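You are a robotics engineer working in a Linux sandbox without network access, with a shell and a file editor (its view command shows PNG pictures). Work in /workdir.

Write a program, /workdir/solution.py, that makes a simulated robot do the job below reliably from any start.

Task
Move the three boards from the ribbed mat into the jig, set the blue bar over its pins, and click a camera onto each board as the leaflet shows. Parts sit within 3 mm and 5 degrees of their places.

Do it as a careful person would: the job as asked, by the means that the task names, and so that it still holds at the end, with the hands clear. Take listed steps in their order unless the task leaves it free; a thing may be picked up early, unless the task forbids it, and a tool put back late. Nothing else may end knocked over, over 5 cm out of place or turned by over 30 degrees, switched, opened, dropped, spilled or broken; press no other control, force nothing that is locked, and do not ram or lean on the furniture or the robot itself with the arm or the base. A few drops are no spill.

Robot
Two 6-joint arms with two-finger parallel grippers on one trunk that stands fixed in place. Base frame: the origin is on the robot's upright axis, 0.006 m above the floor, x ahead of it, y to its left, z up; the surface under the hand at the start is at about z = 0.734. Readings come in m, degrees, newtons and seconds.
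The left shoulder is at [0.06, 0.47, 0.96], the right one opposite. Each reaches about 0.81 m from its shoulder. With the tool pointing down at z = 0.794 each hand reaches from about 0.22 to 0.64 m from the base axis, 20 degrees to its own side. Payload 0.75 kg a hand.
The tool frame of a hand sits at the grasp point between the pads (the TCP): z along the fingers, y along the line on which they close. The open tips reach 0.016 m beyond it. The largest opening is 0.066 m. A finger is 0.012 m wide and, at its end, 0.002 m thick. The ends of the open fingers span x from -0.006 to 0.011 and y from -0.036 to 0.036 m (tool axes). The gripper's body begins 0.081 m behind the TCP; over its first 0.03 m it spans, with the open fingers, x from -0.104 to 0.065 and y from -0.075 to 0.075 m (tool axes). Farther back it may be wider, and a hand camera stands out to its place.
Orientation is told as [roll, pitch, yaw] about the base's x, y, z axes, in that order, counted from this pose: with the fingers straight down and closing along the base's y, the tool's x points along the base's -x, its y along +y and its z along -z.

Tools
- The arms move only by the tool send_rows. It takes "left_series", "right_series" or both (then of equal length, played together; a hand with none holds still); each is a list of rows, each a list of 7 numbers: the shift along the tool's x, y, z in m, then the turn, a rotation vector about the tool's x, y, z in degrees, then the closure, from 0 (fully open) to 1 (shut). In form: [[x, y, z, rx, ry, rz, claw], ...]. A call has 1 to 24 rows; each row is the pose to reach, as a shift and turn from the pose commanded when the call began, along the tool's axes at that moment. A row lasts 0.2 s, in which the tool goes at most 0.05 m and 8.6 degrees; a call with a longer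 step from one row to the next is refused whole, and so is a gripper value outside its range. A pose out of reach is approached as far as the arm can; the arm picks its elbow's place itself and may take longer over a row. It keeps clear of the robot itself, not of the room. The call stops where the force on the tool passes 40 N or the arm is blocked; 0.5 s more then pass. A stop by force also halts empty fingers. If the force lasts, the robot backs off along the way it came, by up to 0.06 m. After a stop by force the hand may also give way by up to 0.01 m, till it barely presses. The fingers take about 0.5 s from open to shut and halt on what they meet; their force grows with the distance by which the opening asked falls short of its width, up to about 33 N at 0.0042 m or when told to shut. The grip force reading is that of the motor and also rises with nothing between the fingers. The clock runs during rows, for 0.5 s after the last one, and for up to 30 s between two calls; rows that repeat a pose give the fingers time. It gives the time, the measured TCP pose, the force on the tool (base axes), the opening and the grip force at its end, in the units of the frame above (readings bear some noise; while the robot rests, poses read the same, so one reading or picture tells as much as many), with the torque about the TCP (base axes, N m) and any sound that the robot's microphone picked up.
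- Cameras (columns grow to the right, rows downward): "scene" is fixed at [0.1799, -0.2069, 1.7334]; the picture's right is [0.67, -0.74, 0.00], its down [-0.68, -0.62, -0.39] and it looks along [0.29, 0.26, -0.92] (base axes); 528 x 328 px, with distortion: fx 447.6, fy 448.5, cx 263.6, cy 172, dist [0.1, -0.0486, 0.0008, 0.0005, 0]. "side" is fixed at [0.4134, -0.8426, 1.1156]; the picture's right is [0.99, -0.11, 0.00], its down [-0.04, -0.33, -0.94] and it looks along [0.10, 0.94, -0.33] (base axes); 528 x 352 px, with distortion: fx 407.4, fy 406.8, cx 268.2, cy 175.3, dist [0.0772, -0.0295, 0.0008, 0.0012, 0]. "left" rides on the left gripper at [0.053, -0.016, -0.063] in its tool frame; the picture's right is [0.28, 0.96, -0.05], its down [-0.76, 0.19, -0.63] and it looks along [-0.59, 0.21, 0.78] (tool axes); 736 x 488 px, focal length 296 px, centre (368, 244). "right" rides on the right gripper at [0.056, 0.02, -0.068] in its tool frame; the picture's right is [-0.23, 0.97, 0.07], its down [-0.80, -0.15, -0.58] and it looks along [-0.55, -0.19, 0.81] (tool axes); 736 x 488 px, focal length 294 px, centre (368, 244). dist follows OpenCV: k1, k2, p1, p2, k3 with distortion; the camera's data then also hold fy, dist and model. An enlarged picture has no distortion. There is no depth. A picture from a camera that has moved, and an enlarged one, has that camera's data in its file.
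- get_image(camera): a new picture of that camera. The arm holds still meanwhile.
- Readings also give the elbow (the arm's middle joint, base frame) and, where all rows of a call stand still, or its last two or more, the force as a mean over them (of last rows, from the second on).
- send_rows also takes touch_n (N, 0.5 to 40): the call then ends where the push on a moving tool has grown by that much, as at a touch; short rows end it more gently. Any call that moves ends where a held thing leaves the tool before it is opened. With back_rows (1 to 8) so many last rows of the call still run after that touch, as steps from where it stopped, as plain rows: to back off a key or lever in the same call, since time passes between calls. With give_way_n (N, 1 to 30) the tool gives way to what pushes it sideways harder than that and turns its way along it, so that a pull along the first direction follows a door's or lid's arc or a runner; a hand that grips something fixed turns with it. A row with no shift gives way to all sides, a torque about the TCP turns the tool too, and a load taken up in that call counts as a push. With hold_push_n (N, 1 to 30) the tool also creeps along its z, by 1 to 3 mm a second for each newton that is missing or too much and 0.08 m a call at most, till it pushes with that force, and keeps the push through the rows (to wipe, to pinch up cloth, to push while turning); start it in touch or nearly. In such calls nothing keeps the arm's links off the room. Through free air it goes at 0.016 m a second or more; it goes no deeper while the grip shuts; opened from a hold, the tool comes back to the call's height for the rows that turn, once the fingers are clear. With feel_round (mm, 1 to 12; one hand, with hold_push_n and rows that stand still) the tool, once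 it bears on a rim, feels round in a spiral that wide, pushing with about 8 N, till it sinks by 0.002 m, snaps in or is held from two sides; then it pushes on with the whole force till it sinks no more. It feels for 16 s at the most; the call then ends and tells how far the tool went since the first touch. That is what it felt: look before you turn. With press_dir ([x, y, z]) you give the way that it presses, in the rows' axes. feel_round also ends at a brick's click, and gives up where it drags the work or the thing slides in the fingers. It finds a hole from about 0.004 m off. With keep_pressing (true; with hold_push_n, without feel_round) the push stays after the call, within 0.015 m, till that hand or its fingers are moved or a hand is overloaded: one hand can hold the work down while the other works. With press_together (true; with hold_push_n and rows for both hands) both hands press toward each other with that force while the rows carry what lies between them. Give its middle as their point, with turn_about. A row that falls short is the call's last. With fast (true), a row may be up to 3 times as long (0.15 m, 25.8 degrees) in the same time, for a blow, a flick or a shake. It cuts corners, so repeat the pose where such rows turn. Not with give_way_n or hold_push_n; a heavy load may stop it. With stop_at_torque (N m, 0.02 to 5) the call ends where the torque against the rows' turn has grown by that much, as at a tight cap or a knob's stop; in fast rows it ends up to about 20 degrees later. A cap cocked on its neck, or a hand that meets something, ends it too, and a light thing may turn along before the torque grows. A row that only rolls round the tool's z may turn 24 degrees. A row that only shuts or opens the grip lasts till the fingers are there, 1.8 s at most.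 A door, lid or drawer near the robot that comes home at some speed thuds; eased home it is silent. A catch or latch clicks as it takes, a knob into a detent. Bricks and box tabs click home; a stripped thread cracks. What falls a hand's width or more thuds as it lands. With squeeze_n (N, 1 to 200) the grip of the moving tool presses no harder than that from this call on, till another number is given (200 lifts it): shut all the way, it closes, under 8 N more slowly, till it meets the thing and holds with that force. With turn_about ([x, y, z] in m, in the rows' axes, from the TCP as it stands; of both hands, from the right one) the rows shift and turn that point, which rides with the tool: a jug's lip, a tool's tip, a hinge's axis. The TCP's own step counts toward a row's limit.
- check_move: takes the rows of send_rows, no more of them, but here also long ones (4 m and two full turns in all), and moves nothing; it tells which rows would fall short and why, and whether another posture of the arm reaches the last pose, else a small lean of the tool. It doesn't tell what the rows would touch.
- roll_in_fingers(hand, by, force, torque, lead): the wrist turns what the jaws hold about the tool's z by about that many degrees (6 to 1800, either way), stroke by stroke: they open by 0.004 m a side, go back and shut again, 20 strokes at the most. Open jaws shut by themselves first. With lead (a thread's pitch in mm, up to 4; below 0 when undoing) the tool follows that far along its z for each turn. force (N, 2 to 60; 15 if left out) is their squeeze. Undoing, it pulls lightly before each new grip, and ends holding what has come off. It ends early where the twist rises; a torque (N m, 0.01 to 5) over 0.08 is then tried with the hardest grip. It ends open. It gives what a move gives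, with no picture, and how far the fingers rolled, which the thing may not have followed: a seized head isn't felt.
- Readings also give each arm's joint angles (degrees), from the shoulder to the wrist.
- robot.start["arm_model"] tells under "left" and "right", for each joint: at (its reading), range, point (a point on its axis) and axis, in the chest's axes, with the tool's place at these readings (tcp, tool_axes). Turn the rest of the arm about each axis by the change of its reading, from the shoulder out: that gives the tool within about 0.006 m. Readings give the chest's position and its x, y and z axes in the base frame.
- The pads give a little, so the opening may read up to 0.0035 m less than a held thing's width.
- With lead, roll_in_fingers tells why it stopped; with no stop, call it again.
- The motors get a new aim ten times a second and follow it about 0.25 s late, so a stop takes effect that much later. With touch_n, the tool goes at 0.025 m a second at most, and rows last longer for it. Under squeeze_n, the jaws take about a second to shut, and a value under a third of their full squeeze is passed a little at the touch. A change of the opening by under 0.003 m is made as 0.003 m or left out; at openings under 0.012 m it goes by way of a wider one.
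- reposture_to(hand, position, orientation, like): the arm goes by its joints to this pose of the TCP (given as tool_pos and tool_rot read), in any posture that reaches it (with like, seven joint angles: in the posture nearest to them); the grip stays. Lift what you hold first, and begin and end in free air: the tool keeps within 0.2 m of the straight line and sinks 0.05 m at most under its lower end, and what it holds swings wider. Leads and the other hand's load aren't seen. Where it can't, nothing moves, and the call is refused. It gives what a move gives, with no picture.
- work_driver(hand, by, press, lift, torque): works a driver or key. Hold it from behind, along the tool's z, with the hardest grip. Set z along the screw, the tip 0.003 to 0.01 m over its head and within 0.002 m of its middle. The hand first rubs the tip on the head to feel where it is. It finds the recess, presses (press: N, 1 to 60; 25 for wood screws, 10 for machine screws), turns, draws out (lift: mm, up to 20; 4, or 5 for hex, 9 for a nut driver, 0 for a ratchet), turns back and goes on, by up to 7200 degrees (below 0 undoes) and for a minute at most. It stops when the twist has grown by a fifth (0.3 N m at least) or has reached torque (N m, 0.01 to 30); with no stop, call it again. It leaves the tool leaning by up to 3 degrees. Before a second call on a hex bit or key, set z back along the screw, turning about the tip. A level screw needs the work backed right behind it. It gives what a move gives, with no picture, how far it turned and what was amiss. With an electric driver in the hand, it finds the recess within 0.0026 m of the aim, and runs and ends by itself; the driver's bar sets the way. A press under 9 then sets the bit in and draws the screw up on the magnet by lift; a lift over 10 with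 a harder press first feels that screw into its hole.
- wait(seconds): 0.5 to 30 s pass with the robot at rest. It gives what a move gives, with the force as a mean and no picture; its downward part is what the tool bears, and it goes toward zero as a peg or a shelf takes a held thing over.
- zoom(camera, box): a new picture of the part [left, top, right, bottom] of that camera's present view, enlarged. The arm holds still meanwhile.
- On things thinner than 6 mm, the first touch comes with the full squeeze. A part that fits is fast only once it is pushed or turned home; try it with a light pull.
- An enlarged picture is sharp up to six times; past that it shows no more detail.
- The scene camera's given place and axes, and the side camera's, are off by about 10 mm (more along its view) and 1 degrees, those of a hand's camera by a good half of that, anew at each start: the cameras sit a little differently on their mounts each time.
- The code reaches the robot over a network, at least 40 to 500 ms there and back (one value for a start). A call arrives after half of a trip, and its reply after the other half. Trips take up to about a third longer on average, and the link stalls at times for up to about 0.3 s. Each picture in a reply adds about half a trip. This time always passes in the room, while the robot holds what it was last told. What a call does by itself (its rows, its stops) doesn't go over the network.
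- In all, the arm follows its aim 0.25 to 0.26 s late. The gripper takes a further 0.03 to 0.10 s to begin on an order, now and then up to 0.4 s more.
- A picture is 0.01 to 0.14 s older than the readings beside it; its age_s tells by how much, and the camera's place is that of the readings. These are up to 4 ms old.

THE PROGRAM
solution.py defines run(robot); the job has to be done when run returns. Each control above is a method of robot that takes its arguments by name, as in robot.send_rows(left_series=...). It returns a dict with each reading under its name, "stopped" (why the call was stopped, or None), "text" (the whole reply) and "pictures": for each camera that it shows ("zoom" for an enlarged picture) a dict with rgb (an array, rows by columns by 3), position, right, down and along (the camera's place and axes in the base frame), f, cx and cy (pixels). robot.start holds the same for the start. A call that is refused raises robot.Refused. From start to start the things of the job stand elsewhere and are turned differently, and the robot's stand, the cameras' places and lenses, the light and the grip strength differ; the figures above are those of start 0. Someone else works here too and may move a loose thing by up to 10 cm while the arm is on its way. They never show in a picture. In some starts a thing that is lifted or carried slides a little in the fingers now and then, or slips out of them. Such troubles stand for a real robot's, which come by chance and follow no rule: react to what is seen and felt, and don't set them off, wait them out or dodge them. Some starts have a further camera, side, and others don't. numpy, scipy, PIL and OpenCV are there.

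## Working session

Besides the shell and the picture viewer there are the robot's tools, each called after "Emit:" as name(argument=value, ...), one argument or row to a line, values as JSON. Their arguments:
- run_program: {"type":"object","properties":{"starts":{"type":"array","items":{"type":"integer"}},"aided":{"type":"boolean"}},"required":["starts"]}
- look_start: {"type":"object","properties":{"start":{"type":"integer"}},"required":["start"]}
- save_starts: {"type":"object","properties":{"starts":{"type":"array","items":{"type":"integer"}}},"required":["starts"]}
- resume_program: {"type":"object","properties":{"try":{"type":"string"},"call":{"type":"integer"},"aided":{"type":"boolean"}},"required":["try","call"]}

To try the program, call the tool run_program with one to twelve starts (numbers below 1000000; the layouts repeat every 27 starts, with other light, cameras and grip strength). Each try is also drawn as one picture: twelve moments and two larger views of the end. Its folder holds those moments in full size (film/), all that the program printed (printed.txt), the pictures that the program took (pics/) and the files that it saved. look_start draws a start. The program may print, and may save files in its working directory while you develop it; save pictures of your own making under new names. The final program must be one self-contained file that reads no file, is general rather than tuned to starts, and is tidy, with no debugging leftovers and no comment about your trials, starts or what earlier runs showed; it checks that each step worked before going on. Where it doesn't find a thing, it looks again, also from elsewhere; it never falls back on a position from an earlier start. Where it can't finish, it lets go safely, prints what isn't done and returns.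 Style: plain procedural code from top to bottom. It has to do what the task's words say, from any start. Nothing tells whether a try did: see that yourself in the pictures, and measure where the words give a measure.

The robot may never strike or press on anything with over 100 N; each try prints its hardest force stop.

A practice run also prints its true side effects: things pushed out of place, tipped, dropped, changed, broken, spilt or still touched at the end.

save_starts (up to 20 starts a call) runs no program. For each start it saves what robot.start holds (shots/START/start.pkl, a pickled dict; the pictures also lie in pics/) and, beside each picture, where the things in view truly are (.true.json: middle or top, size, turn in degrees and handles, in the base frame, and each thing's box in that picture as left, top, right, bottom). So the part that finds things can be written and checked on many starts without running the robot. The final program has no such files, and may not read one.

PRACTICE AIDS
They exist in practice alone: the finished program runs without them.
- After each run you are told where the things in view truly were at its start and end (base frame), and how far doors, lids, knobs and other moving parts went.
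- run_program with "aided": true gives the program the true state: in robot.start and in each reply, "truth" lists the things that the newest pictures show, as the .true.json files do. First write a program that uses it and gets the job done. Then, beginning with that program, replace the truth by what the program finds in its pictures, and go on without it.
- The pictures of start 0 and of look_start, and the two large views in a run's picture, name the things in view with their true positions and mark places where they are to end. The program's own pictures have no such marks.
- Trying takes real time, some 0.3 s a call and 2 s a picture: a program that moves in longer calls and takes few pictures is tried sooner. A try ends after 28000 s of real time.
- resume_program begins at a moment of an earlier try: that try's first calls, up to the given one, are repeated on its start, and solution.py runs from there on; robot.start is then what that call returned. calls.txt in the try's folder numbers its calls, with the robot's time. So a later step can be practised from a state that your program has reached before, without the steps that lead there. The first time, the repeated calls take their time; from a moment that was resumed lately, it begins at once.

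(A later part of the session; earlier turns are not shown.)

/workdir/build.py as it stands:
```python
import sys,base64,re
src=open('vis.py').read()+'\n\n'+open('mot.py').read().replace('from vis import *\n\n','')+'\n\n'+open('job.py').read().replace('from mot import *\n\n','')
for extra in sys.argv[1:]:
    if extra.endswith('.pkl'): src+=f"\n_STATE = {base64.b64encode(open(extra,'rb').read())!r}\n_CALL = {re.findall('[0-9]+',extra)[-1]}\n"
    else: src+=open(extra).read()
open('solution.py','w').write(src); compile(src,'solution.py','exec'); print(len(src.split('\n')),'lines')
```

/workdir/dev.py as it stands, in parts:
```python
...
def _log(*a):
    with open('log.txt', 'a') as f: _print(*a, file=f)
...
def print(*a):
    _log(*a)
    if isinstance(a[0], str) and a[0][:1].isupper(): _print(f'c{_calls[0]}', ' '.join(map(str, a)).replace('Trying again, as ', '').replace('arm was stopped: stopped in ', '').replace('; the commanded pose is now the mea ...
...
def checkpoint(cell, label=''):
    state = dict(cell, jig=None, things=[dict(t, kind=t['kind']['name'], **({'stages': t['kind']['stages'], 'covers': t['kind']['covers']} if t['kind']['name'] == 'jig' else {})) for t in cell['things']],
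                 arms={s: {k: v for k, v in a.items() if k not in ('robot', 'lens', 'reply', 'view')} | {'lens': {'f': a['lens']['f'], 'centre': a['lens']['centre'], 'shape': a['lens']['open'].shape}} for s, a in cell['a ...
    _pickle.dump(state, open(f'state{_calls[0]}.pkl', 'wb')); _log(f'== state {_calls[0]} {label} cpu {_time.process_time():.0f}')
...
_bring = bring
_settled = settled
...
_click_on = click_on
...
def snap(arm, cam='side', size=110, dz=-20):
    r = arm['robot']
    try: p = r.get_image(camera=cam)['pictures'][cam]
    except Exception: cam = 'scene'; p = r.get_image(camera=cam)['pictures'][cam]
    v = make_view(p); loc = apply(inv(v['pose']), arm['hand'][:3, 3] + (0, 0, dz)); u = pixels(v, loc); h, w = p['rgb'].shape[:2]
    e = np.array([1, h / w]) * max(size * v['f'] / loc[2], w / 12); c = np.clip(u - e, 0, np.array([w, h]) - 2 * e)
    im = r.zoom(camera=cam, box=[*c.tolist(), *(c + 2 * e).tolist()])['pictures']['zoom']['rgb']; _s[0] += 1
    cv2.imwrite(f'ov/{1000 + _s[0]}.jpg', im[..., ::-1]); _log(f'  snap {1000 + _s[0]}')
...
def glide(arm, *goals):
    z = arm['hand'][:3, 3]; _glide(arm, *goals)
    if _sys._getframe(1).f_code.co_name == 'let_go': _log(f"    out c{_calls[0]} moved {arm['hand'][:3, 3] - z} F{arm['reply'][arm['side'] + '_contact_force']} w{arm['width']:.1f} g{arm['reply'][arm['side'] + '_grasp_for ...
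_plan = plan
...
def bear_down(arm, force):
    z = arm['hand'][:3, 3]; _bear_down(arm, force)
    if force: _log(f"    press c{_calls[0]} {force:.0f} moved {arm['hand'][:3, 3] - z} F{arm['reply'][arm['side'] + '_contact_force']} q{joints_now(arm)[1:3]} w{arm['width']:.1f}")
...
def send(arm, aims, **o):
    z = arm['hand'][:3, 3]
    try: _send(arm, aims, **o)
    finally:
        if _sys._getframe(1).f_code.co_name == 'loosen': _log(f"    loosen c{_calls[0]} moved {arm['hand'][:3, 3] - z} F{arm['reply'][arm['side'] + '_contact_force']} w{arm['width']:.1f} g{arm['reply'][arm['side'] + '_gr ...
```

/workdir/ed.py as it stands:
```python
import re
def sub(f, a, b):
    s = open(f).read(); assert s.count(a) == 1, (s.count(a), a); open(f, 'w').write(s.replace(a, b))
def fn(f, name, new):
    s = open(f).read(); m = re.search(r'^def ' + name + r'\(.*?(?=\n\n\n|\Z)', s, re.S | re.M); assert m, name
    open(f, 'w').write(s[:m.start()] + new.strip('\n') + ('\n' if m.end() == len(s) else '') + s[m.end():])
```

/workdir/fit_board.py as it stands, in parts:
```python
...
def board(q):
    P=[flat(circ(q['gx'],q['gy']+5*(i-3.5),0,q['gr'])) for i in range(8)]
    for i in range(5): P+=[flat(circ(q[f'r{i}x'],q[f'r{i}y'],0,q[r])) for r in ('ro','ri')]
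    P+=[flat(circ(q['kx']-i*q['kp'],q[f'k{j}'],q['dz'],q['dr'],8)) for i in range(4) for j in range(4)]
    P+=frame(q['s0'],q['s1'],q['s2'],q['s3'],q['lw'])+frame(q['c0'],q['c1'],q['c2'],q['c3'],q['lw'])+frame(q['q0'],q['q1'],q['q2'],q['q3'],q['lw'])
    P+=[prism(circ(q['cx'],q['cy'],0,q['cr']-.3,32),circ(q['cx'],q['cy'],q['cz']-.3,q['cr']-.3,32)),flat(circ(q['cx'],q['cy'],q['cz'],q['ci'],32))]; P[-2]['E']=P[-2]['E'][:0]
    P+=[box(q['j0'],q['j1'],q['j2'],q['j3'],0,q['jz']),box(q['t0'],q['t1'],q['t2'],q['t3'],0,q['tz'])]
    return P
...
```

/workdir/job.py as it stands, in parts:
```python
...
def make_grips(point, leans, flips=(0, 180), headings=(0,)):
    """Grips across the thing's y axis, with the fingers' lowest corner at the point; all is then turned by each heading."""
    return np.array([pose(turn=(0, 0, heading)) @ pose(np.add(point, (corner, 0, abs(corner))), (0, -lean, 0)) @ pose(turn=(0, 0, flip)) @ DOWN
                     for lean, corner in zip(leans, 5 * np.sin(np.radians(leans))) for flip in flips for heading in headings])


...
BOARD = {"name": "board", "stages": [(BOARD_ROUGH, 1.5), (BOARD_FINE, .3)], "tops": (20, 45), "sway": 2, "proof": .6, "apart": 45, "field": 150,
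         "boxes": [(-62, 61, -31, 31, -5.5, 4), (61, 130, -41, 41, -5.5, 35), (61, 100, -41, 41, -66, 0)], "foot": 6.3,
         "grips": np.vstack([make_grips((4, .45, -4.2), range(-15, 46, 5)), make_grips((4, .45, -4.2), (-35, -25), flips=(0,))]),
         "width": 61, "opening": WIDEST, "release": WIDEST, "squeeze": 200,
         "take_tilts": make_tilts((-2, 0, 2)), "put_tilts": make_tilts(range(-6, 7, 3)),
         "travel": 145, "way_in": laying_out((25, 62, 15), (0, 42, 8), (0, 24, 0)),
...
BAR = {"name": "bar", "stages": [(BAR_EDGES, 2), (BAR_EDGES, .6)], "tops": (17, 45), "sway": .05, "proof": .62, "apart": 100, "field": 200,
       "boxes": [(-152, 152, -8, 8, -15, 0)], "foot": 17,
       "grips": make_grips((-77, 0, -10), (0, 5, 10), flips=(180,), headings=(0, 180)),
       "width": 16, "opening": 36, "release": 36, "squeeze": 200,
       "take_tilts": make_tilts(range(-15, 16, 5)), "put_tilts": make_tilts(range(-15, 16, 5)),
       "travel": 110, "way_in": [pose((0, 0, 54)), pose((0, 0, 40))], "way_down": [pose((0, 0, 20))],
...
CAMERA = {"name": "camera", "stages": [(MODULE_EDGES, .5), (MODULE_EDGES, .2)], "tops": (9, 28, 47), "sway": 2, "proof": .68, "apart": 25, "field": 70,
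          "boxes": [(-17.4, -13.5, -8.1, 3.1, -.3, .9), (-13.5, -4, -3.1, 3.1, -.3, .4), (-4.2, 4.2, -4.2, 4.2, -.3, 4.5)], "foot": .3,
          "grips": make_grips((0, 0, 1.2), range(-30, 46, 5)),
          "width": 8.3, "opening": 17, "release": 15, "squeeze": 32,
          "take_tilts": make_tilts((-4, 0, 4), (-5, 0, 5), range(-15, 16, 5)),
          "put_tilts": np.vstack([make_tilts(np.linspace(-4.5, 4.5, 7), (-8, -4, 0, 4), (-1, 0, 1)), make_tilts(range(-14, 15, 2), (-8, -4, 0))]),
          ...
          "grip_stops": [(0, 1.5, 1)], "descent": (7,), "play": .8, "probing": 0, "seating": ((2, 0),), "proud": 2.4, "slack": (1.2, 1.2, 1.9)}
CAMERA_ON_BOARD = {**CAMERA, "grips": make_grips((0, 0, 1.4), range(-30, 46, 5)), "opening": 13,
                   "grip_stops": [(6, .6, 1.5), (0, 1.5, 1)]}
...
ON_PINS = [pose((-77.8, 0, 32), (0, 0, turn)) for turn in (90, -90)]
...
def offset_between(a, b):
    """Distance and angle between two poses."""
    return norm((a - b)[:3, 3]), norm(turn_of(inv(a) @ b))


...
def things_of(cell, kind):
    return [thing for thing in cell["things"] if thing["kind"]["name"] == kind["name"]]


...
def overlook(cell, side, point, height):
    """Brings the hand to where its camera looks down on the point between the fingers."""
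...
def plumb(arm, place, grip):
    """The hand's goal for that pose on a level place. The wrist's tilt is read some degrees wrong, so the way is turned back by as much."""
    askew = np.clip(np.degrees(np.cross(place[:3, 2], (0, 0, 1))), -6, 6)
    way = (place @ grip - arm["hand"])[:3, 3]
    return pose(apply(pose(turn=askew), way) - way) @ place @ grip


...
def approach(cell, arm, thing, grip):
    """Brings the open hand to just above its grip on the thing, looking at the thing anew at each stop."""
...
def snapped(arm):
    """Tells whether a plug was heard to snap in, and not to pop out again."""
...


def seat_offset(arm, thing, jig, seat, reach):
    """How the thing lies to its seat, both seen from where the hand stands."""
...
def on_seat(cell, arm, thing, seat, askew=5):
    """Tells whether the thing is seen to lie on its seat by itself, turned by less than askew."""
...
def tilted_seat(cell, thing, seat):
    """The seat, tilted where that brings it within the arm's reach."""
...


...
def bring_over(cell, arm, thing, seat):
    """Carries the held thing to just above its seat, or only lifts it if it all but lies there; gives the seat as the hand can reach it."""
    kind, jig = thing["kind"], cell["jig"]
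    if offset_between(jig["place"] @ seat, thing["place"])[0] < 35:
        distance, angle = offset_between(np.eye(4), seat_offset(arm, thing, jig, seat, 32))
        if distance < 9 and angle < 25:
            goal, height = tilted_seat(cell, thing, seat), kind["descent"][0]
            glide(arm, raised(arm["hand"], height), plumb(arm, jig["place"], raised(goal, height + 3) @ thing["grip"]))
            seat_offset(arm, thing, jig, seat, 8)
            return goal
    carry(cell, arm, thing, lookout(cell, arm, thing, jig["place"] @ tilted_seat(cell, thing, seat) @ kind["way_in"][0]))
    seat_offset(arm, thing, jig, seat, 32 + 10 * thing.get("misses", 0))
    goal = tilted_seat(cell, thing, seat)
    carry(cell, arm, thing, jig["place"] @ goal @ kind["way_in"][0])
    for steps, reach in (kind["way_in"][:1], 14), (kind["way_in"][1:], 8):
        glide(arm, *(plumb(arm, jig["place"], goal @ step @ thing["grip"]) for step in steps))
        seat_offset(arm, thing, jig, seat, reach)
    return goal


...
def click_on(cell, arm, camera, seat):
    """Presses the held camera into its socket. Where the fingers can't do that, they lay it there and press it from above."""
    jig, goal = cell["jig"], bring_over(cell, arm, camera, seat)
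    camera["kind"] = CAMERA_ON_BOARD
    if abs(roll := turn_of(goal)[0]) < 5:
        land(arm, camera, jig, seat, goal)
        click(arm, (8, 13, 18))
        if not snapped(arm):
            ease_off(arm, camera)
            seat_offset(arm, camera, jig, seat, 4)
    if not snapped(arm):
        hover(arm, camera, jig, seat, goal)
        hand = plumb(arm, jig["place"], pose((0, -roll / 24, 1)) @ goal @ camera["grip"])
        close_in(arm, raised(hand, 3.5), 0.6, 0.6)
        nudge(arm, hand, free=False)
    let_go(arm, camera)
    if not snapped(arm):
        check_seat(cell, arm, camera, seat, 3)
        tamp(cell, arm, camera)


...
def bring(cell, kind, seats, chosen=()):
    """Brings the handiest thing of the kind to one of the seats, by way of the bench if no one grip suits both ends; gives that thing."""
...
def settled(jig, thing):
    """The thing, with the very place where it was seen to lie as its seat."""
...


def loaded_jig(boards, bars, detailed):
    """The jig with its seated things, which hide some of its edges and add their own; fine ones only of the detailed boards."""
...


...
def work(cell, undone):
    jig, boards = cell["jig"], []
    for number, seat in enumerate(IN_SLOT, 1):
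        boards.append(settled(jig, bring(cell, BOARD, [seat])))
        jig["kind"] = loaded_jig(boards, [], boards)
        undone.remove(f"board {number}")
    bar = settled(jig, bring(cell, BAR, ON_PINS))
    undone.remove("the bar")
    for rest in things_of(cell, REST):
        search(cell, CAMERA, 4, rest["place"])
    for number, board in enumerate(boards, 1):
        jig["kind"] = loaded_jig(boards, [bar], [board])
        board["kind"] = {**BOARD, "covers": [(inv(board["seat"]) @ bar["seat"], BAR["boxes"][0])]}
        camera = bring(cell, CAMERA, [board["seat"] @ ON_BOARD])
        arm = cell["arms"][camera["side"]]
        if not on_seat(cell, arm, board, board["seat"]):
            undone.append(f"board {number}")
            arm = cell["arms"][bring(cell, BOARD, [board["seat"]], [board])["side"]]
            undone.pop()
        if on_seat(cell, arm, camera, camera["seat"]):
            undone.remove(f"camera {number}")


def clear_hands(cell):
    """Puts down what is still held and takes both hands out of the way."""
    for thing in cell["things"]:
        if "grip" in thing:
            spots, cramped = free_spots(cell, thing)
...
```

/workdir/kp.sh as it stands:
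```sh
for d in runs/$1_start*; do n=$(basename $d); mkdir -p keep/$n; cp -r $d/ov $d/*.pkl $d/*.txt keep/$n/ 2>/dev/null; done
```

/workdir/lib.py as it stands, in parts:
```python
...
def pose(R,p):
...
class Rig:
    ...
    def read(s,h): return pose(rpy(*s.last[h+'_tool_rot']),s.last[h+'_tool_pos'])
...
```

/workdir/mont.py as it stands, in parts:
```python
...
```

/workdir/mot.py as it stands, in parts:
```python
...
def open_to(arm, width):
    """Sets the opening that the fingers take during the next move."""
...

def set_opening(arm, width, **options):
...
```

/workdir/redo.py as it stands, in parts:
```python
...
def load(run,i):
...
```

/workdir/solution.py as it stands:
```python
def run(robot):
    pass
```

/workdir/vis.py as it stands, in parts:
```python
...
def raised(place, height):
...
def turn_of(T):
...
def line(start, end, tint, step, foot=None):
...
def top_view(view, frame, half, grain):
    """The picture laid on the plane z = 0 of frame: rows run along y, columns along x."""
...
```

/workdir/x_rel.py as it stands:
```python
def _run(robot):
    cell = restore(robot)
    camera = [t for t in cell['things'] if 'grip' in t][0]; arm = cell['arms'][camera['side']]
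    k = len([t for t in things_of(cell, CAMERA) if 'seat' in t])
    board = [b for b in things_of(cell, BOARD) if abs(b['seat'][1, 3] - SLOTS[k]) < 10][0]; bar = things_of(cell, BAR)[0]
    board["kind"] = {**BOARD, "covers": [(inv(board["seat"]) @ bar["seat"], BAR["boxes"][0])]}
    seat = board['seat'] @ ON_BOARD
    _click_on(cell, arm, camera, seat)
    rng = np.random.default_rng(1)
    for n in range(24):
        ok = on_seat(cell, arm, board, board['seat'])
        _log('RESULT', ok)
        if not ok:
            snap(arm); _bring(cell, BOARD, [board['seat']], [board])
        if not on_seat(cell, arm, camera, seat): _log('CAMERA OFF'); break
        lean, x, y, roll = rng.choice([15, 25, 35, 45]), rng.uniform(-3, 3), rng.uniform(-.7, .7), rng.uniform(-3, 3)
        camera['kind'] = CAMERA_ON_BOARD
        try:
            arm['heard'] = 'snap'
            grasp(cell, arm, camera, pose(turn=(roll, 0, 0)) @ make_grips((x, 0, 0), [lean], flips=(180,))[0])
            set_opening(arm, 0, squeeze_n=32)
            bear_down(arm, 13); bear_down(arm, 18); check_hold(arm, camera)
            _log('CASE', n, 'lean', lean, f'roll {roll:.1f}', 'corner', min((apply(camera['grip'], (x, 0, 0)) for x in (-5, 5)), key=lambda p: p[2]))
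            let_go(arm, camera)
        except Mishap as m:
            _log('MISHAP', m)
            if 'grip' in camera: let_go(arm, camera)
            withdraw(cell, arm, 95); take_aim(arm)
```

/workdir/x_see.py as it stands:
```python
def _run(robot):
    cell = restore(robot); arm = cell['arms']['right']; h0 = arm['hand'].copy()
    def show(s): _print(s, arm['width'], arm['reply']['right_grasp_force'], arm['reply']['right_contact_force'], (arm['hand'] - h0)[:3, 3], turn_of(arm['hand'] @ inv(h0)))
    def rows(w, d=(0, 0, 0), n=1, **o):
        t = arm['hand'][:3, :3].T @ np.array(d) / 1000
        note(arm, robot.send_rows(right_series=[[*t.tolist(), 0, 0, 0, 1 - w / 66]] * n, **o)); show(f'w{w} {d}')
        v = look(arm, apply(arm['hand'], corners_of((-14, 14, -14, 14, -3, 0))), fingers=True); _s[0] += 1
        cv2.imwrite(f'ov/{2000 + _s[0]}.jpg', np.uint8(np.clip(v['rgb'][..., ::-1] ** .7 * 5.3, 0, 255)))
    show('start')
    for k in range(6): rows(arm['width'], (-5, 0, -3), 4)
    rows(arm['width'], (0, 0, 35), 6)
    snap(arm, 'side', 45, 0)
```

Emit:
resume_program(
  try="090_start134",
  call=552,
)

```text
start 134: the program ran to its end; ended at 1129 s after 17 calls; force stops 0; side effects: cam board b is still touched; picture: runs/094_start134/film.png
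truly, at the start (base frame, m): terminal board middle [0.376, 0.375, 0.76], turned 92.0 degrees; terminal board middle [0.395, 0.284, 0.76], turned 99.0 degrees; terminal board middle [0.419, 0.162, 0.76], turned 111.0 degrees; hold-down bar middle [0.406, -0.052, 0.749], turned -87.0 degrees; scanner camera module middle [0.478, -0.277, 0.758], turned -85.0 degrees; scanner camera module middle [0.497, -0.324, 0.758], turned -74.0 degrees; scanner camera module middle [0.531, -0.26, 0.758], turned -81.0 degrees; scanner camera module middle [0.546, -0.307, 0.758], turned -72.0 degrees; third receipt printer middle [0.329, 0.128, 0.765], turned to -12.8 degrees (shut 0.0, open 40.0); second receipt printer middle [0.3, 0.27, 0.765], turned to -12.9 degrees (shut 0.0, open 40.0); module rest middle [0.514, -0.291, 0.748], turned -71.0 degrees; ribbed foam mat middle [0.422, 0.278, 0.747], turned -81.0 degrees; first receipt printer middle [0.28, 0.373, 0.765], turned to -12.8 degrees (shut 0.0, open 40.0)
truly, at the end (base frame, m): terminal board middle [0.544, 0.085, 0.764], turned -86.0 degrees; terminal board middle [0.556, -0.098, 0.764], turned -86.0 degrees; terminal board middle [0.55, -0.006, 0.764], turned -87.0 degrees; hold-down bar middle [0.503, -0.01, 0.774], turned -86.0 degrees; scanner camera module middle [0.584, 0.081, 0.768], turned -86.0 degrees; scanner camera module middle [0.596, -0.103, 0.768], turned -86.0 degrees; scanner camera module middle [0.59, -0.011, 0.768], turned -85.0 degrees; scanner camera module middle [0.546, -0.307, 0.758], turned -72.0 degrees; second receipt printer middle [0.65, -0.09, 0.776], turned to -0.0 degrees (shut 0.0, open 40.0); third receipt printer middle [0.644, 0.001, 0.776], turned to -0.0 degrees (shut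 0.0, open 40.0); module rest middle [0.514, -0.291, 0.748], turned -71.0 degrees; first receipt printer middle [0.638, 0.088, 0.776], turned to -0.0 degrees (shut 0.0, open 40.0); camera leaflet middle [0.818, 0.022, 0.873], turned -82.0 degrees; carton of coin cells middle [0.823, -0.323, 0.768], turned -84.0 degrees; carton of aerial films middle [0.824, -0.327, 0.823], turned -89.0 degrees; ribbed foam mat middle [0.423, 0.278, 0.747], turned -81.0 degrees
truly, parts that move: third receipt printer turns from 0 (shut) to 40 (open) degrees: -12.8 at the start, -12.8 to -0 on the way, -0 at the end; second receipt printer turns from 0 (shut) to 40 (open) degrees: -12.9 at the start, -12.9 to -0 on the way, -0 at the end; first receipt printer turns from 0 (shut) to 40 (open) degrees: -12.8 at the start, -12.8 to -0 on the way, -0 at the end
start 12.5 3.8 [0.0, 1.4, 5.1] [0. 0. 0.] [ 0.  0. -0.]
w12.5 (-5, 0, -3) 12.5 4.9 [5.2, 5.0, 7.2] [-0.3 -0.2 -0.5] [ 0.1 -0.5  0.3]
w12.5 (-5, 0, -3) 12.5 5.1 [10.4, 7.7, 5.1] [-1.1 -0.6  0. ] [ 0.5 -1.2  0.3]
w12.5 (-5, 0, -3) 13.2 6.8 [10.9, 7.6, 4.7] [-3.  -0.5  0.1] [ 0.7 -1.5  0.4]
w13.2 (-5, 0, -3) 11.6 1.5 [8.4, 4.2, 8.2] [-7.  -1.   0.2] [ 0.7 -1.6  0.2]
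w11.6 (-5, 0, -3) 10.9 0.1 [14.1, 8.7, 6.8] [-7.5 -1.7  0.6] [ 1.1 -2.1  0.1]
w10.9 (-5, 0, -3) 10.9 0.0 [13.1, 6.7, 7.7] [-8.1 -5.8  1.6] [ 1.2 -2.4 -0.3]
w10.9 (0, 0, 35) 11.2 0.2 [5.1, 2.8, -0.6] [-25.8 -10.7   2.5] [-0.8  1.  -1. ]
real 17 cpu 1
```

```bash
cd /workdir; python - <<'E'
from ed import *
fn('job.py','let_go','''
def slip_out(arm, camera):
    """Draws the loosened fingers back from beside a snapped camera. They may jam there, so they keep bearing on its board."""
    step = pose(camera["place"][:3, :3] @ (-5, 0, -3))
    for _ in range(6):
        if (inv(camera["place"]) @ arm["hand"])[0, 3] > -4 or arm["width"] > camera["kind"]["release"] + 0.4:
            send(arm, [step @ arm["aim"]] * 4)


def let_go(arm, thing):
    bear_down(arm, 2 * snapped(arm))
    thing.update(place=arm["hand"] @ inv(thing.pop("grip")), misses=0)
    (loosen if thing["kind"] is CAMERA_ON_BOARD else set_opening)(arm, thing["kind"]["release"])
    if snapped(arm):
        slip_out(arm, thing)
    glide(arm, raised(arm["hand"], 30))
''')
fn('mot.py','loosen','''
def loosen(arm, width):
    """Opens the fingers a little and has them stay as they then are; repeated rows would take them by way of a wider opening."""
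    for _ in range(3):
        if arm["width"] < width - 2:
            open_to(arm, width)
            send(arm, [arm["aim"]])
    open_to(arm, arm["width"])
''')
sub('job.py','range(-30, 46, 5)), "opening": 13,','range(-30, 46, 5)), "opening": 13, "release": 11.5,')
sub('dev.py',"""co_name == 'loosen': _log(f"    loosen c""","""co_name in ('loosen', 'slip_out'): _log(f"    {_sys._getframe(1).f_code.co_name} c""")
sub('dev.py',"""co_name == 'let_go': _log""","""co_name == 'let_go' and arm['width'] < 14.5: _log""")
sub('x_rel.py',"""        camera['kind'] = CAMERA_ON_BOARD
""","""        camera['kind'] = CAMERA_ON_BOARD; CAMERA_ON_BOARD['squeeze'] = (32, 20)[n % 2]
""")
sub('x_rel.py',"""            set_opening(arm, 0, squeeze_n=32)
""","")
sub('x_rel.py',"snap(arm); _bring(cell, BOARD, [board['seat']], [board])","snap(arm); checkpoint(cell, 'lifted'); break")
E
python build.py dev.py keep/089_start134/state418.pkl x_rel.py
```

```text
1554 lines
```

Emit:
resume_program(
  try="089_start134",
  call=418,
)

```text
start 134: the program ran to its end; ended at 1225 s after 194 calls; force stops 0; side effects: none; picture: runs/095_start134/film.png
truly, at the start (base frame, m): terminal board middle [0.376, 0.375, 0.76], turned 92.0 degrees; terminal board middle [0.395, 0.284, 0.76], turned 99.0 degrees; terminal board middle [0.419, 0.162, 0.76], turned 111.0 degrees; hold-down bar middle [0.406, -0.052, 0.749], turned -87.0 degrees; scanner camera module middle [0.478, -0.277, 0.758], turned -85.0 degrees; scanner camera module middle [0.497, -0.324, 0.758], turned -74.0 degrees; scanner camera module middle [0.531, -0.26, 0.758], turned -81.0 degrees; scanner camera module middle [0.546, -0.307, 0.758], turned -72.0 degrees; third receipt printer middle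 [0.329, 0.128, 0.765], turned to -12.8 degrees (shut 0.0, open 40.0); second receipt printer middle [0.3, 0.27, 0.765], turned to -12.9 degrees (shut 0.0, open 40.0); module rest middle [0.514, -0.291, 0.748], turned -71.0 degrees; ribbed foam mat middle [0.422, 0.278, 0.747], turned -81.0 degrees; first receipt printer middle [0.28, 0.373, 0.765], turned to -12.8 degrees (shut 0.0, open 40.0)
truly, at the end (base frame, m): terminal board middle [0.544, 0.085, 0.764], turned -86.0 degrees; terminal board middle [0.557, -0.097, 0.767], turned -85.0 degrees; terminal board middle [0.55, -0.006, 0.764], turned -87.0 degrees; hold-down bar middle [0.503, -0.009, 0.774], turned -86.0 degrees; scanner camera module middle [0.584, 0.081, 0.768], turned -86.0 degrees; scanner camera module middle [0.597, -0.101, 0.773], turned -84.0 degrees; scanner camera module middle [0.59, -0.011, 0.768], turned -85.0 degrees; scanner camera module middle [0.546, -0.307, 0.758], turned -72.0 degrees; second receipt printer middle [0.652, -0.089, 0.778], turned to -9.1 degrees (shut 0.0, open 40.0); third receipt printer middle [0.644, 0.001, 0.776], turned to -0.0 degrees (shut 0.0, open 40.0); first receipt printer middle [0.638, 0.088, 0.776], turned to -0.0 degrees (shut 0.0, open 40.0); module rest middle [0.514, -0.291, 0.748], turned -71.0 degrees; camera leaflet middle [0.818, 0.022, 0.873], turned -82.0 degrees; carton of coin cells middle [0.823, -0.323, 0.768], turned -84.0 degrees; carton of aerial films middle [0.824, -0.327, 0.823], turned -89.0 degrees; carton of sim holders middle [0.824, -0.331, 0.878], turned -94.0 degrees
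truly, parts that move: third receipt printer turns from 0 (shut) to 40 (open) degrees: -12.8 at the start, -12.8 to -0 on the way, -0 at the end; second receipt printer turns from 0 (shut) to 40 (open) degrees: -12.9 at the start, -12.9 to 0.2 on the way, -9.1 at the end; first receipt printer turns from 0 (shut) to 40 (open) degrees: -12.8 at the start, -12.8 to -0 on the way, -0 at the end
real 240 cpu 31
```

```bash
cd /workdir && sh kp.sh 095; grep -E "CASE|RESULT|loosen|slip_out|  out |MISHAP|OFF|^check camera|!!|state" keep/095_start134/log.txt | cut -c1-110
```

```text
    loosen c465 moved [ 0.3 -0.1  0.5] F[-0.8, 0.1, -0.4] w11.2 g0.0
    out c466 moved [-0.3  0.5 29.3] F[1.0, 1.4, -1.9] w11.2 g0.0
check camera [-0.5  0.1  0.7] [0.1 0.7 1.2]
== state 469 tamp cpu 10
    !! 487 ['heard: snap'] None
RESULT True
check camera [-0.1  0.4  0.4] [-0.4 -0.3  1.3]
CASE 0 lean 25 roll 2.7 corner [1.3 0.1 2. ]
    loosen c521 moved [-0.9  1.6 -1.1] F[0.6, 1.7, 4.5] w11.2 g0.1
    slip_out c522 moved [-0.4 -0.3 -0.3] F[5.3, 3.5, 7.7] w11.2 g0.0
    slip_out c523 moved [-0.7 -0.4  0.1] F[10.3, 7.4, 5.5] w10.6 g0.0
    slip_out c524 moved [-4.1 -1.2 -0.8] F[9.6, 6.6, 7.0] w10.9 g0.1
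    slip_out c525 moved [-4.  -0.5 -0.2] F[8.8, 6.0, 7.5] w10.9 g0.1
    out c526 moved [ 0.4  0.  27.3] F[-0.4, 0.2, -1.1] w11.2 g0.1
RESULT True
check camera [ 0.   0.1 -0.5] [-0.   0.5  1.1]
CASE 1 lean 35 roll 2.0 corner [-2.2  0.   0.2]
    loosen c564 moved [-0.4  0.8 -0.8] F[-0.2, 0.2, 6.5] w11.6 g0.4
    slip_out c565 moved [ 0.  -0.2  0.1] F[6.1, 5.4, 7.4] w11.6 g0.1
    slip_out c566 moved [-2.7 -0.6  0.1] F[6.7, 5.2, 8.1] w11.2 g0.0
    slip_out c567 moved [-2.2 -1.4  0.3] F[7.5, 5.5, 8.5] w11.6 g0.5
    slip_out c568 moved [-2.9 -1.5  0.2] F[7.6, 3.8, 9.7] w11.2 g0.1
    out c569 moved [-0.5  0.  27.8] F[2.3, 2.1, -1.1] w11.2 g0.2
RESULT True
check camera [-0.   0.3 -0.5] [-0.1  0.3  1.1]
CASE 2 lean 25 roll 1.5 corner [-3.2  0.2  1. ]
    loosen c600 moved [-2.3  1.8 -1.3] F[-3.5, -2.5, 9.2] w12.5 g3.4
    slip_out c601 moved [-1.  -0.2 -0.9] F[1.2, 0.8, 8.7] w12.2 g4.0
    slip_out c602 moved [-1.3 -1.2  0.1] F[5.6, 3.4, 10.7] w12.5 g4.3
    slip_out c603 moved [-0.3 -0.2 -0.2] F[13.4, 9.7, 6.7] w12.5 g5.4
    slip_out c604 moved [-4.2  0.5  0. ] F[12.2, 9.3, 6.8] w13.9 g9.0
    slip_out c605 moved [-0.3 -0.   0.1] F[17.4, 11.0, 5.1] w13.9 g9.7
    slip_out c606 moved [-0.6 -0.5  0.5] F[24.2, 15.2, 2.5] w13.9 g6.6
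    out c607 moved [ 1.   0.  28.5] F[1.2, 0.0, -2.3] w12.2 g0.1
RESULT False
== state 612 lifted cpu 31
```

```bash
cd /workdir && python - <<'E'
s=open('x_see.py').read()
s=s[:s.index("    show('start')")]+'''    show('start')
    rows(arm['width'])
    rows(arm['width'], (15, 0, 15), 4)
    for k in range(4): rows(arm['width'], (0, 0, 7), 4)
    snap(arm, 'side', 25, 0)
'''
open('x_see.py','w').write(s)
E
python build.py dev.py keep/089_start134/state418.pkl x_see.py
```

```text
1540 lines
```

Emit:
resume_program(
  try="095_start134",
  call=604,
)

```text
start 134: the program ran to its end; ended at 1224 s after 15 calls; force stops 0; side effects: none; picture: runs/096_start134/film.png
truly, at the start (base frame, m): terminal board middle [0.376, 0.375, 0.76], turned 92.0 degrees; terminal board middle [0.395, 0.284, 0.76], turned 99.0 degrees; terminal board middle [0.419, 0.162, 0.76], turned 111.0 degrees; hold-down bar middle [0.406, -0.052, 0.749], turned -87.0 degrees; scanner camera module middle [0.478, -0.277, 0.758], turned -85.0 degrees; scanner camera module middle [0.497, -0.324, 0.758], turned -74.0 degrees; scanner camera module middle [0.531, -0.26, 0.758], turned -81.0 degrees; scanner camera module middle [0.546, -0.307, 0.758], turned -72.0 degrees; third receipt printer middle [0.329, 0.128, 0.765], turned to -12.8 degrees (shut 0.0, open 40.0); second receipt printer middle [0.3, 0.27, 0.765], turned to -12.9 degrees (shut 0.0, open 40.0); module rest middle [0.514, -0.291, 0.748], turned -71.0 degrees; ribbed foam mat middle [0.422, 0.278, 0.747], turned -81.0 degrees; first receipt printer middle [0.28, 0.373, 0.765], turned to -12.8 degrees (shut 0.0, open 40.0)
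truly, at the end (base frame, m): terminal board middle [0.544, 0.085, 0.764], turned -86.0 degrees; terminal board middle [0.556, -0.098, 0.764], turned -86.0 degrees; terminal board middle [0.55, -0.006, 0.764], turned -87.0 degrees; hold-down bar middle [0.503, -0.01, 0.774], turned -86.0 degrees; scanner camera module middle [0.584, 0.081, 0.768], turned -86.0 degrees; scanner camera module middle [0.596, -0.103, 0.768], turned -84.0 degrees; scanner camera module middle [0.59, -0.011, 0.768], turned -85.0 degrees; scanner camera module middle [0.546, -0.307, 0.758], turned -72.0 degrees; second receipt printer middle [0.65, -0.092, 0.776], turned to -0.0 degrees (shut 0.0, open 40.0); third receipt printer middle [0.644, 0.001, 0.776], turned to -0.0 degrees (shut 0.0, open 40.0); module rest middle [0.514, -0.291, 0.748], turned -71.0 degrees; first receipt printer middle [0.638, 0.088, 0.776], turned to -0.0 degrees (shut 0.0, open 40.0); camera leaflet middle [0.818, 0.022, 0.873], turned -82.0 degrees; carton of coin cells middle [0.823, -0.323, 0.768], turned -84.0 degrees; carton of aerial films middle [0.824, -0.327, 0.823], turned -89.0 degrees; carton of sim holders middle [0.824, -0.331, 0.878], turned -94.0 degrees
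truly, parts that move: third receipt printer turns from 0 (shut) to 40 (open) degrees: -12.8 at the start, -12.8 to -0 on the way, -0 at the end; second receipt printer turns from 0 (shut) to 40 (open) degrees: -12.9 at the start, -12.9 to 0.3 on the way, -0 at the end; first receipt printer turns from 0 (shut) to 40 (open) degrees: -12.8 at the start, -12.8 to -0 on the way, -0 at the end
start 11.6 1.3 [6.5, 4.0, 8.2] [0. 0. 0.] [ 0.  0. -0.]
w11.6 (0, 0, 0) 11.6 1.2 [6.8, 3.5, 7.2] [0. 0. 0.] [ 0.  0. -0.]
w11.6 (15, 0, 15) 11.6 0.4 [-3.2, -1.6, 3.5] [-0.7  0.1  0.3] [-1.2  2.2  0.2]
w11.6 (0, 0, 7) 11.6 0.3 [-2.5, -1.8, 0.1] [-1.4 -0.3  0.9] [-1.4  2.6  0.2]
w11.6 (0, 0, 7) 11.6 0.6 [-2.0, -0.9, 1.1] [-3.1 -1.8  0.4] [-1.8  3.3  0.1]
w11.6 (0, 0, 7) 11.6 1.2 [-1.0, 1.4, 0.9] [-5.1 -2.2  0.4] [-2.1  3.7  0.1]
w11.6 (0, 0, 7) 11.2 0.1 [1.7, 1.4, -1.9] [-6.4 -4.4  2.6] [-2.6  4.2 -0.1]
real 10 cpu 1
```

```bash
cd /workdir && python - <<'E'
import cv2,numpy as np
from redo import *
import glob
# rectified top view of the seated camera from an approach picture
best=None
for i in range(1,120):
    try: v,kind,guess,reach,twist,place,share=load('095_start134',i)
    except Exception: continue
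    if kind['name']=='camera' and reach==8 and share>.9: best=(i,v,place)
i,v,place=best; print(i)
im,sh=top_view(v,place@pose((-4,0,-1.0)),(19,15),0.05)
im=np.uint8(np.clip(im[::-1,:,::-1]**.7*5.3,0,255)).copy()
for x in range(-20,15,5): cv2.putText(im,str(x),(int((x+4+19)/.05)-8,15),0,.5,(0,0,255)); cv2.line(im,(int((x+23)/.05),18),(int((x+23)/.05),30),(0,0,255))
for y in range(-10,15,5): cv2.putText(im,str(y),(20,int((15-y)/.05)+5),0,.5,(0,0,255)); cv2.line(im,(0,int((15-y)/.05)),(15,int((15-y)/.05)),(0,0,255))
cv2.imwrite('v/b.png',im)
E
python mont.py v/a.png 2 1 runs/096_start134/ov/2001.jpg v/b.png
```

```text
50
```

View /workdir/v/a.png

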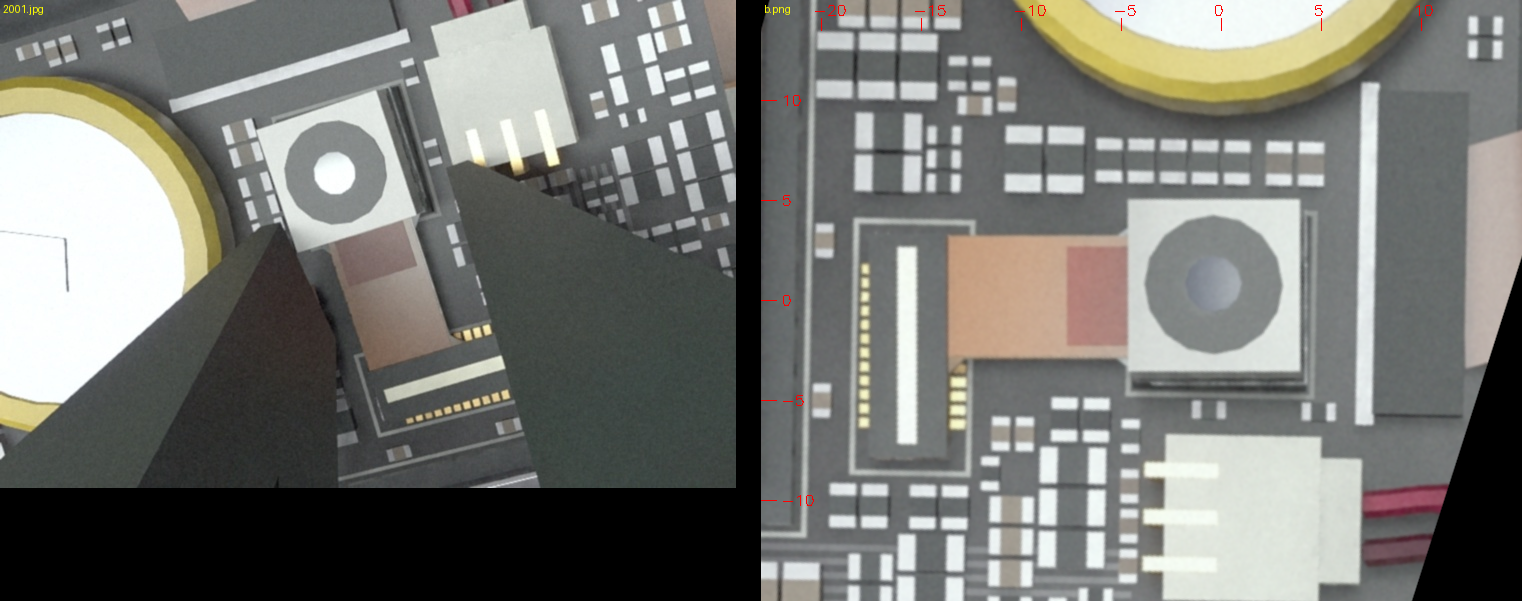

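```bash
cd /workdir; python - <<'E'
from ed import *
sub('job.py','''        distance, angle = offset_between(np.eye(4), seat_offset(arm, thing, jig, seat, 32))
        if distance < 9 and angle < 25:
            goal, height = tilted_seat(cell, thing, seat), kind["descent"][0]
            glide(arm, raised(arm["hand"], height), plumb(arm, jig["place"], raised(goal, height + 3) @ thing["grip"]))
''','''        offset, under_bar = seat_offset(arm, thing, jig, seat, 32), "covers" in kind
        if under_bar or norm(offset[:3, 3]) < 9 and norm(turn_of(offset)) < 25:
            goal, height = tilted_seat(cell, thing, seat), kind["descent"][0] + 3
            glide(arm, raised(arm["hand"], max(height - offset[2, 3], 0)), plumb(arm, jig["place"], raised(goal, height) @ thing["grip"]))
''')
sub('job.py','''        if not on_seat(cell, arm, board, board["seat"]):
            undone.append(f"board {number}")
            arm = cell["arms"][bring(cell, BOARD, [board["seat"]], [board])["side"]]
            undone.pop()
        if on_seat(cell, arm, camera, camera["seat"]):
            undone.remove(f"camera {number}")
''','''        if not on_seat(cell, arm, board, board["seat"]):
            undone += [f"board {number}", "the bar"]
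            arm = cell["arms"][bring(cell, BOARD, [board["seat"]], [board])["side"]]
            undone.remove(f"board {number}")
        if on_seat(cell, arm, camera, camera["seat"]):
            undone.remove(f"camera {number}")
        if "the bar" in undone:
            jig["kind"] = loaded_jig(boards, [], boards)
            if not on_seat(cell, overlook(cell, arm["side"], bar["place"][:2, 3], 200), bar, bar["seat"]):
                bar = settled(jig, bring(cell, BAR, ON_PINS, [bar]))
            undone.remove("the bar")
''')
s=open('x_rel.py').read()
s=s.replace("snap(arm); checkpoint(cell, 'lifted'); break","""snap(arm); _bring(cell, BOARD, [board['seat']], [board]); jig = cell['jig']; keep = jig['kind']; boards = things_of(cell, BOARD)
            jig["kind"] = loaded_jig(boards, [], boards)
            if not on_seat(cell, overlook(cell, arm["side"], bar["place"][:2, 3], 200), bar, bar["seat"]):
                _log('BAR OFF'); bar = _settled(jig, _bring(cell, BAR, ON_PINS, [bar]))
            jig['kind'] = keep; camera['place'] = jig['place'] @ seat; approach(cell, arm, camera, make_grips((0, 0, 15), [25], flips=(180,))[0])""")
s=s.replace("""            let_go(arm, camera)
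        except""","""            release(arm, camera, n % 3)
        except""").replace("range(24)","range(36)").replace("rng.uniform(-3, 3), rng.uniform(-.7","rng.uniform(-3, 1.5), rng.uniform(-.7").replace("'CASE', n,","'CASE', n, 'V', n % 3,")
s+='''

def release(arm, thing, v):
    bear_down(arm, -1 if v == 2 else 0); grip = thing.pop('grip'); thing.update(place=arm["hand"] @ inv(grip))
    loosen(arm, 11.5); z = arm['hand'][:3, 3]
    if v == 1: glide(arm, thing["place"] @ pose((-8, 0, 0)) @ grip); _log('    slid', arm['hand'][:3, 3] - z, arm['width'])
    glide(arm, raised(arm["hand"], 30))
'''
open('x_rel.py','w').write(s)
E
python build.py dev.py keep/089_start134/state418.pkl x_rel.py
```

```text
1570 lines
```

Emit:
resume_program(
  try="089_start134",
  call=418,
)

```text
start 134: the program ran to its end; ended at 963 s after 38 calls; force stops 0; side effects: none; picture: runs/097_start134/film.png
truly, at the start (base frame, m): terminal board middle [0.376, 0.375, 0.76], turned 92.0 degrees; terminal board middle [0.395, 0.284, 0.76], turned 99.0 degrees; terminal board middle [0.419, 0.162, 0.76], turned 111.0 degrees; hold-down bar middle [0.406, -0.052, 0.749], turned -87.0 degrees; scanner camera module middle [0.478, -0.277, 0.758], turned -85.0 degrees; scanner camera module middle [0.497, -0.324, 0.758], turned -74.0 degrees; scanner camera module middle [0.531, -0.26, 0.758], turned -81.0 degrees; scanner camera module middle [0.546, -0.307, 0.758], turned -72.0 degrees; third receipt printer middle [0.329, 0.128, 0.765], turned to -12.8 degrees (shut 0.0, open 40.0); second receipt printer middle [0.3, 0.27, 0.765], turned to -12.9 degrees (shut 0.0, open 40.0); module rest middle [0.514, -0.291, 0.748], turned -71.0 degrees; ribbed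 foam mat middle [0.422, 0.278, 0.747], turned -81.0 degrees; first receipt printer middle [0.28, 0.373, 0.765], turned to -12.8 degrees (shut 0.0, open 40.0)
truly, at the end (base frame, m): terminal board middle [0.544, 0.085, 0.764], turned -86.0 degrees; terminal board middle [0.557, -0.098, 0.764], turned -86.0 degrees; terminal board middle [0.55, -0.006, 0.764], turned -87.0 degrees; hold-down bar middle [0.503, -0.01, 0.774], turned -86.0 degrees; scanner camera module middle [0.584, 0.081, 0.768], turned -86.0 degrees; scanner camera module middle [0.597, -0.102, 0.769], turned -73.0 degrees; scanner camera module middle [0.59, -0.011, 0.768], turned -85.0 degrees; scanner camera module middle [0.546, -0.307, 0.758], turned -72.0 degrees; second receipt printer middle [0.651, -0.091, 0.776], turned to -0.0 degrees (shut 0.0, open 40.0); third receipt printer middle [0.644, 0.001, 0.776], turned to -0.0 degrees (shut 0.0, open 40.0); first receipt printer middle [0.638, 0.088, 0.776], turned to -0.0 degrees (shut 0.0, open 40.0); module rest middle [0.514, -0.291, 0.748], turned -71.0 degrees; camera leaflet middle [0.818, 0.022, 0.873], turned -82.0 degrees; carton of aerial films middle [0.824, -0.327, 0.823], turned -89.0 degrees; carton of coin cells middle [0.823, -0.323, 0.768], turned -84.0 degrees; carton of sim holders middle [0.824, -0.331, 0.878], turned -94.0 degrees
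truly, parts that move: third receipt printer turns from 0 (shut) to 40 (open) degrees: -12.8 at the start, -12.8 to -0 on the way, -0 at the end; second receipt printer turns from 0 (shut) to 40 (open) degrees: -12.9 at the start, -12.9 to -0 on the way, -0 at the end; first receipt printer turns from 0 (shut) to 40 (open) degrees: -12.8 at the start, -12.8 to -0 on the way, -0 at the end
e "solution.py", line 1236, in click_on
    check_seat(cell, arm, camera, seat, 3)
    ~~~~~~~~~~^^^^^^^^^^^^^^^^^^^^^^^^^^^^
  File "solution.py", line 1104, in check_seat
    raise Mishap(f"the {thing['kind']['name']} is not seen on its seat")
<run_path>.Mishap: the camera is not seen on its seat

real 59 cpu 6
```

```bash
cd /workdir && sh kp.sh 097; grep -v "#" keep/097_start134/log.txt | tail -22 | cut -c1-120; python - <<'E'
from ed import *
sub('x_rel.py',"_click_on(cell, arm, camera, seat)","camera = _bring(cell, CAMERA, [seat], [camera])")
E
python build.py dev.py keep/089_start134/state418.pkl x_rel.py
```

```text
    press c449 13 moved [ 0.1 -0.1  0.1] F[-0.9, -0.7, 17.1] q[74.7 31.3] w7.3
    !! 450 ['heard: snap'] None
    press c450 18 moved [ 0.  -0.2  0. ] F[-0.1, 0.3, 21.2] q[74.6 31.5] w7.3
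    !! 451 ['heard: pop'] None
    press c451 2 moved [-0.   0.6 -0. ] F[-2.3, -1.2, 6.5] q[74.8 31.2] w7.3
    loosen c452 moved [-0.1  0.6 -0.2] F[-0.9, -0.7, 3.2] w11.2 g0.0
    out c453 moved [ 1.3  1.3 33.1] F[0.7, 0.7, -2.3] w11.2 g0.1
check camera [-0.3  1.7  1.7] [-0.4 -0.1 12.7]
Traceback (most recent call last):
  File "solution.py", line 1480, in run
    try: _run(_Robot(robot))
         ~~~~^^^^^^^^^^^^^^^
  File "solution.py", line 1539, in _run
    _click_on(cell, arm, camera, seat)
    ~~~~~~~~~^^^^^^^^^^^^^^^^^^^^^^^^^
  File "solution.py", line 1236, in click_on
    check_seat(cell, arm, camera, seat, 3)
    ~~~~~~~~~~^^^^^^^^^^^^^^^^^^^^^^^^^^^^
  File "solution.py", line 1104, in check_seat
    raise Mishap(f"the {thing['kind']['name']} is not seen on its seat")
<run_path>.Mishap: the camera is not seen on its seat

1570 lines
```

Emit:
resume_program(
  try="089_start134",
  call=418,
)

```text
start 134: the program ran to its end; ended at 3178 s after 1411 calls; force stops 1, the hardest at 40 N; side effects: none; picture: runs/098_start134/film.png
truly, at the start (base frame, m): terminal board middle [0.376, 0.375, 0.76], turned 92.0 degrees; terminal board middle [0.395, 0.284, 0.76], turned 99.0 degrees; terminal board middle [0.419, 0.162, 0.76], turned 111.0 degrees; hold-down bar middle [0.406, -0.052, 0.749], turned -87.0 degrees; scanner camera module middle [0.478, -0.277, 0.758], turned -85.0 degrees; scanner camera module middle [0.497, -0.324, 0.758], turned -74.0 degrees; scanner camera module middle [0.531, -0.26, 0.758], turned -81.0 degrees; scanner camera module middle [0.546, -0.307, 0.758], turned -72.0 degrees; third receipt printer middle [0.329, 0.128, 0.765], turned to -12.8 degrees (shut 0.0, open 40.0); second receipt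 printer middle [0.3, 0.27, 0.765], turned to -12.9 degrees (shut 0.0, open 40.0); module rest middle [0.514, -0.291, 0.748], turned -71.0 degrees; ribbed foam mat middle [0.422, 0.278, 0.747], turned -81.0 degrees; first receipt printer middle [0.28, 0.373, 0.765], turned to -12.8 degrees (shut 0.0, open 40.0)
truly, at the end (base frame, m): terminal board middle [0.544, 0.085, 0.764], turned -86.0 degrees; terminal board middle [0.557, -0.098, 0.764], turned -86.0 degrees; terminal board middle [0.55, -0.006, 0.764], turned -86.0 degrees; hold-down bar middle [0.503, -0.01, 0.774], turned -86.0 degrees; scanner camera module middle [0.584, 0.081, 0.768], turned -86.0 degrees; scanner camera module middle [0.597, -0.103, 0.768], turned -86.0 degrees; scanner camera module middle [0.59, -0.011, 0.768], turned -84.0 degrees; scanner camera module middle [0.546, -0.307, 0.758], turned -72.0 degrees; second receipt printer middle [0.651, -0.092, 0.776], turned to -0.0 degrees (shut 0.0, open 40.0); third receipt printer middle [0.644, 0.001, 0.776], turned to -0.0 degrees (shut 0.0, open 40.0); first receipt printer middle [0.638, 0.088, 0.776], turned to -0.0 degrees (shut 0.0, open 40.0); module rest middle [0.514, -0.291, 0.748], turned -71.0 degrees; camera leaflet middle [0.818, 0.022, 0.873], turned -82.0 degrees; carton of aerial films middle [0.824, -0.327, 0.823], turned -89.0 degrees; carton of coin cells middle [0.823, -0.323, 0.768], turned -84.0 degrees; carton of sim holders middle [0.824, -0.331, 0.878], turned -94.0 degrees
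truly, parts that move: third receipt printer turns from 0 (shut) to 40 (open) degrees: -12.8 at the start, -12.8 to -0 on the way, -0 at the end; second receipt printer turns from 0 (shut) to 40 (open) degrees: -12.9 at the start, -61.6 to 0.3 on the way, -0 at the end; first receipt printer turns from 0 (shut) to 40 (open) degrees: -12.8 at the start, -12.8 to -0 on the way, -0 at the end
c450 the right row 3 (right hand): the force on the tool passed its limit at 40 N (the readings are from 
real 1750 cpu 156
```

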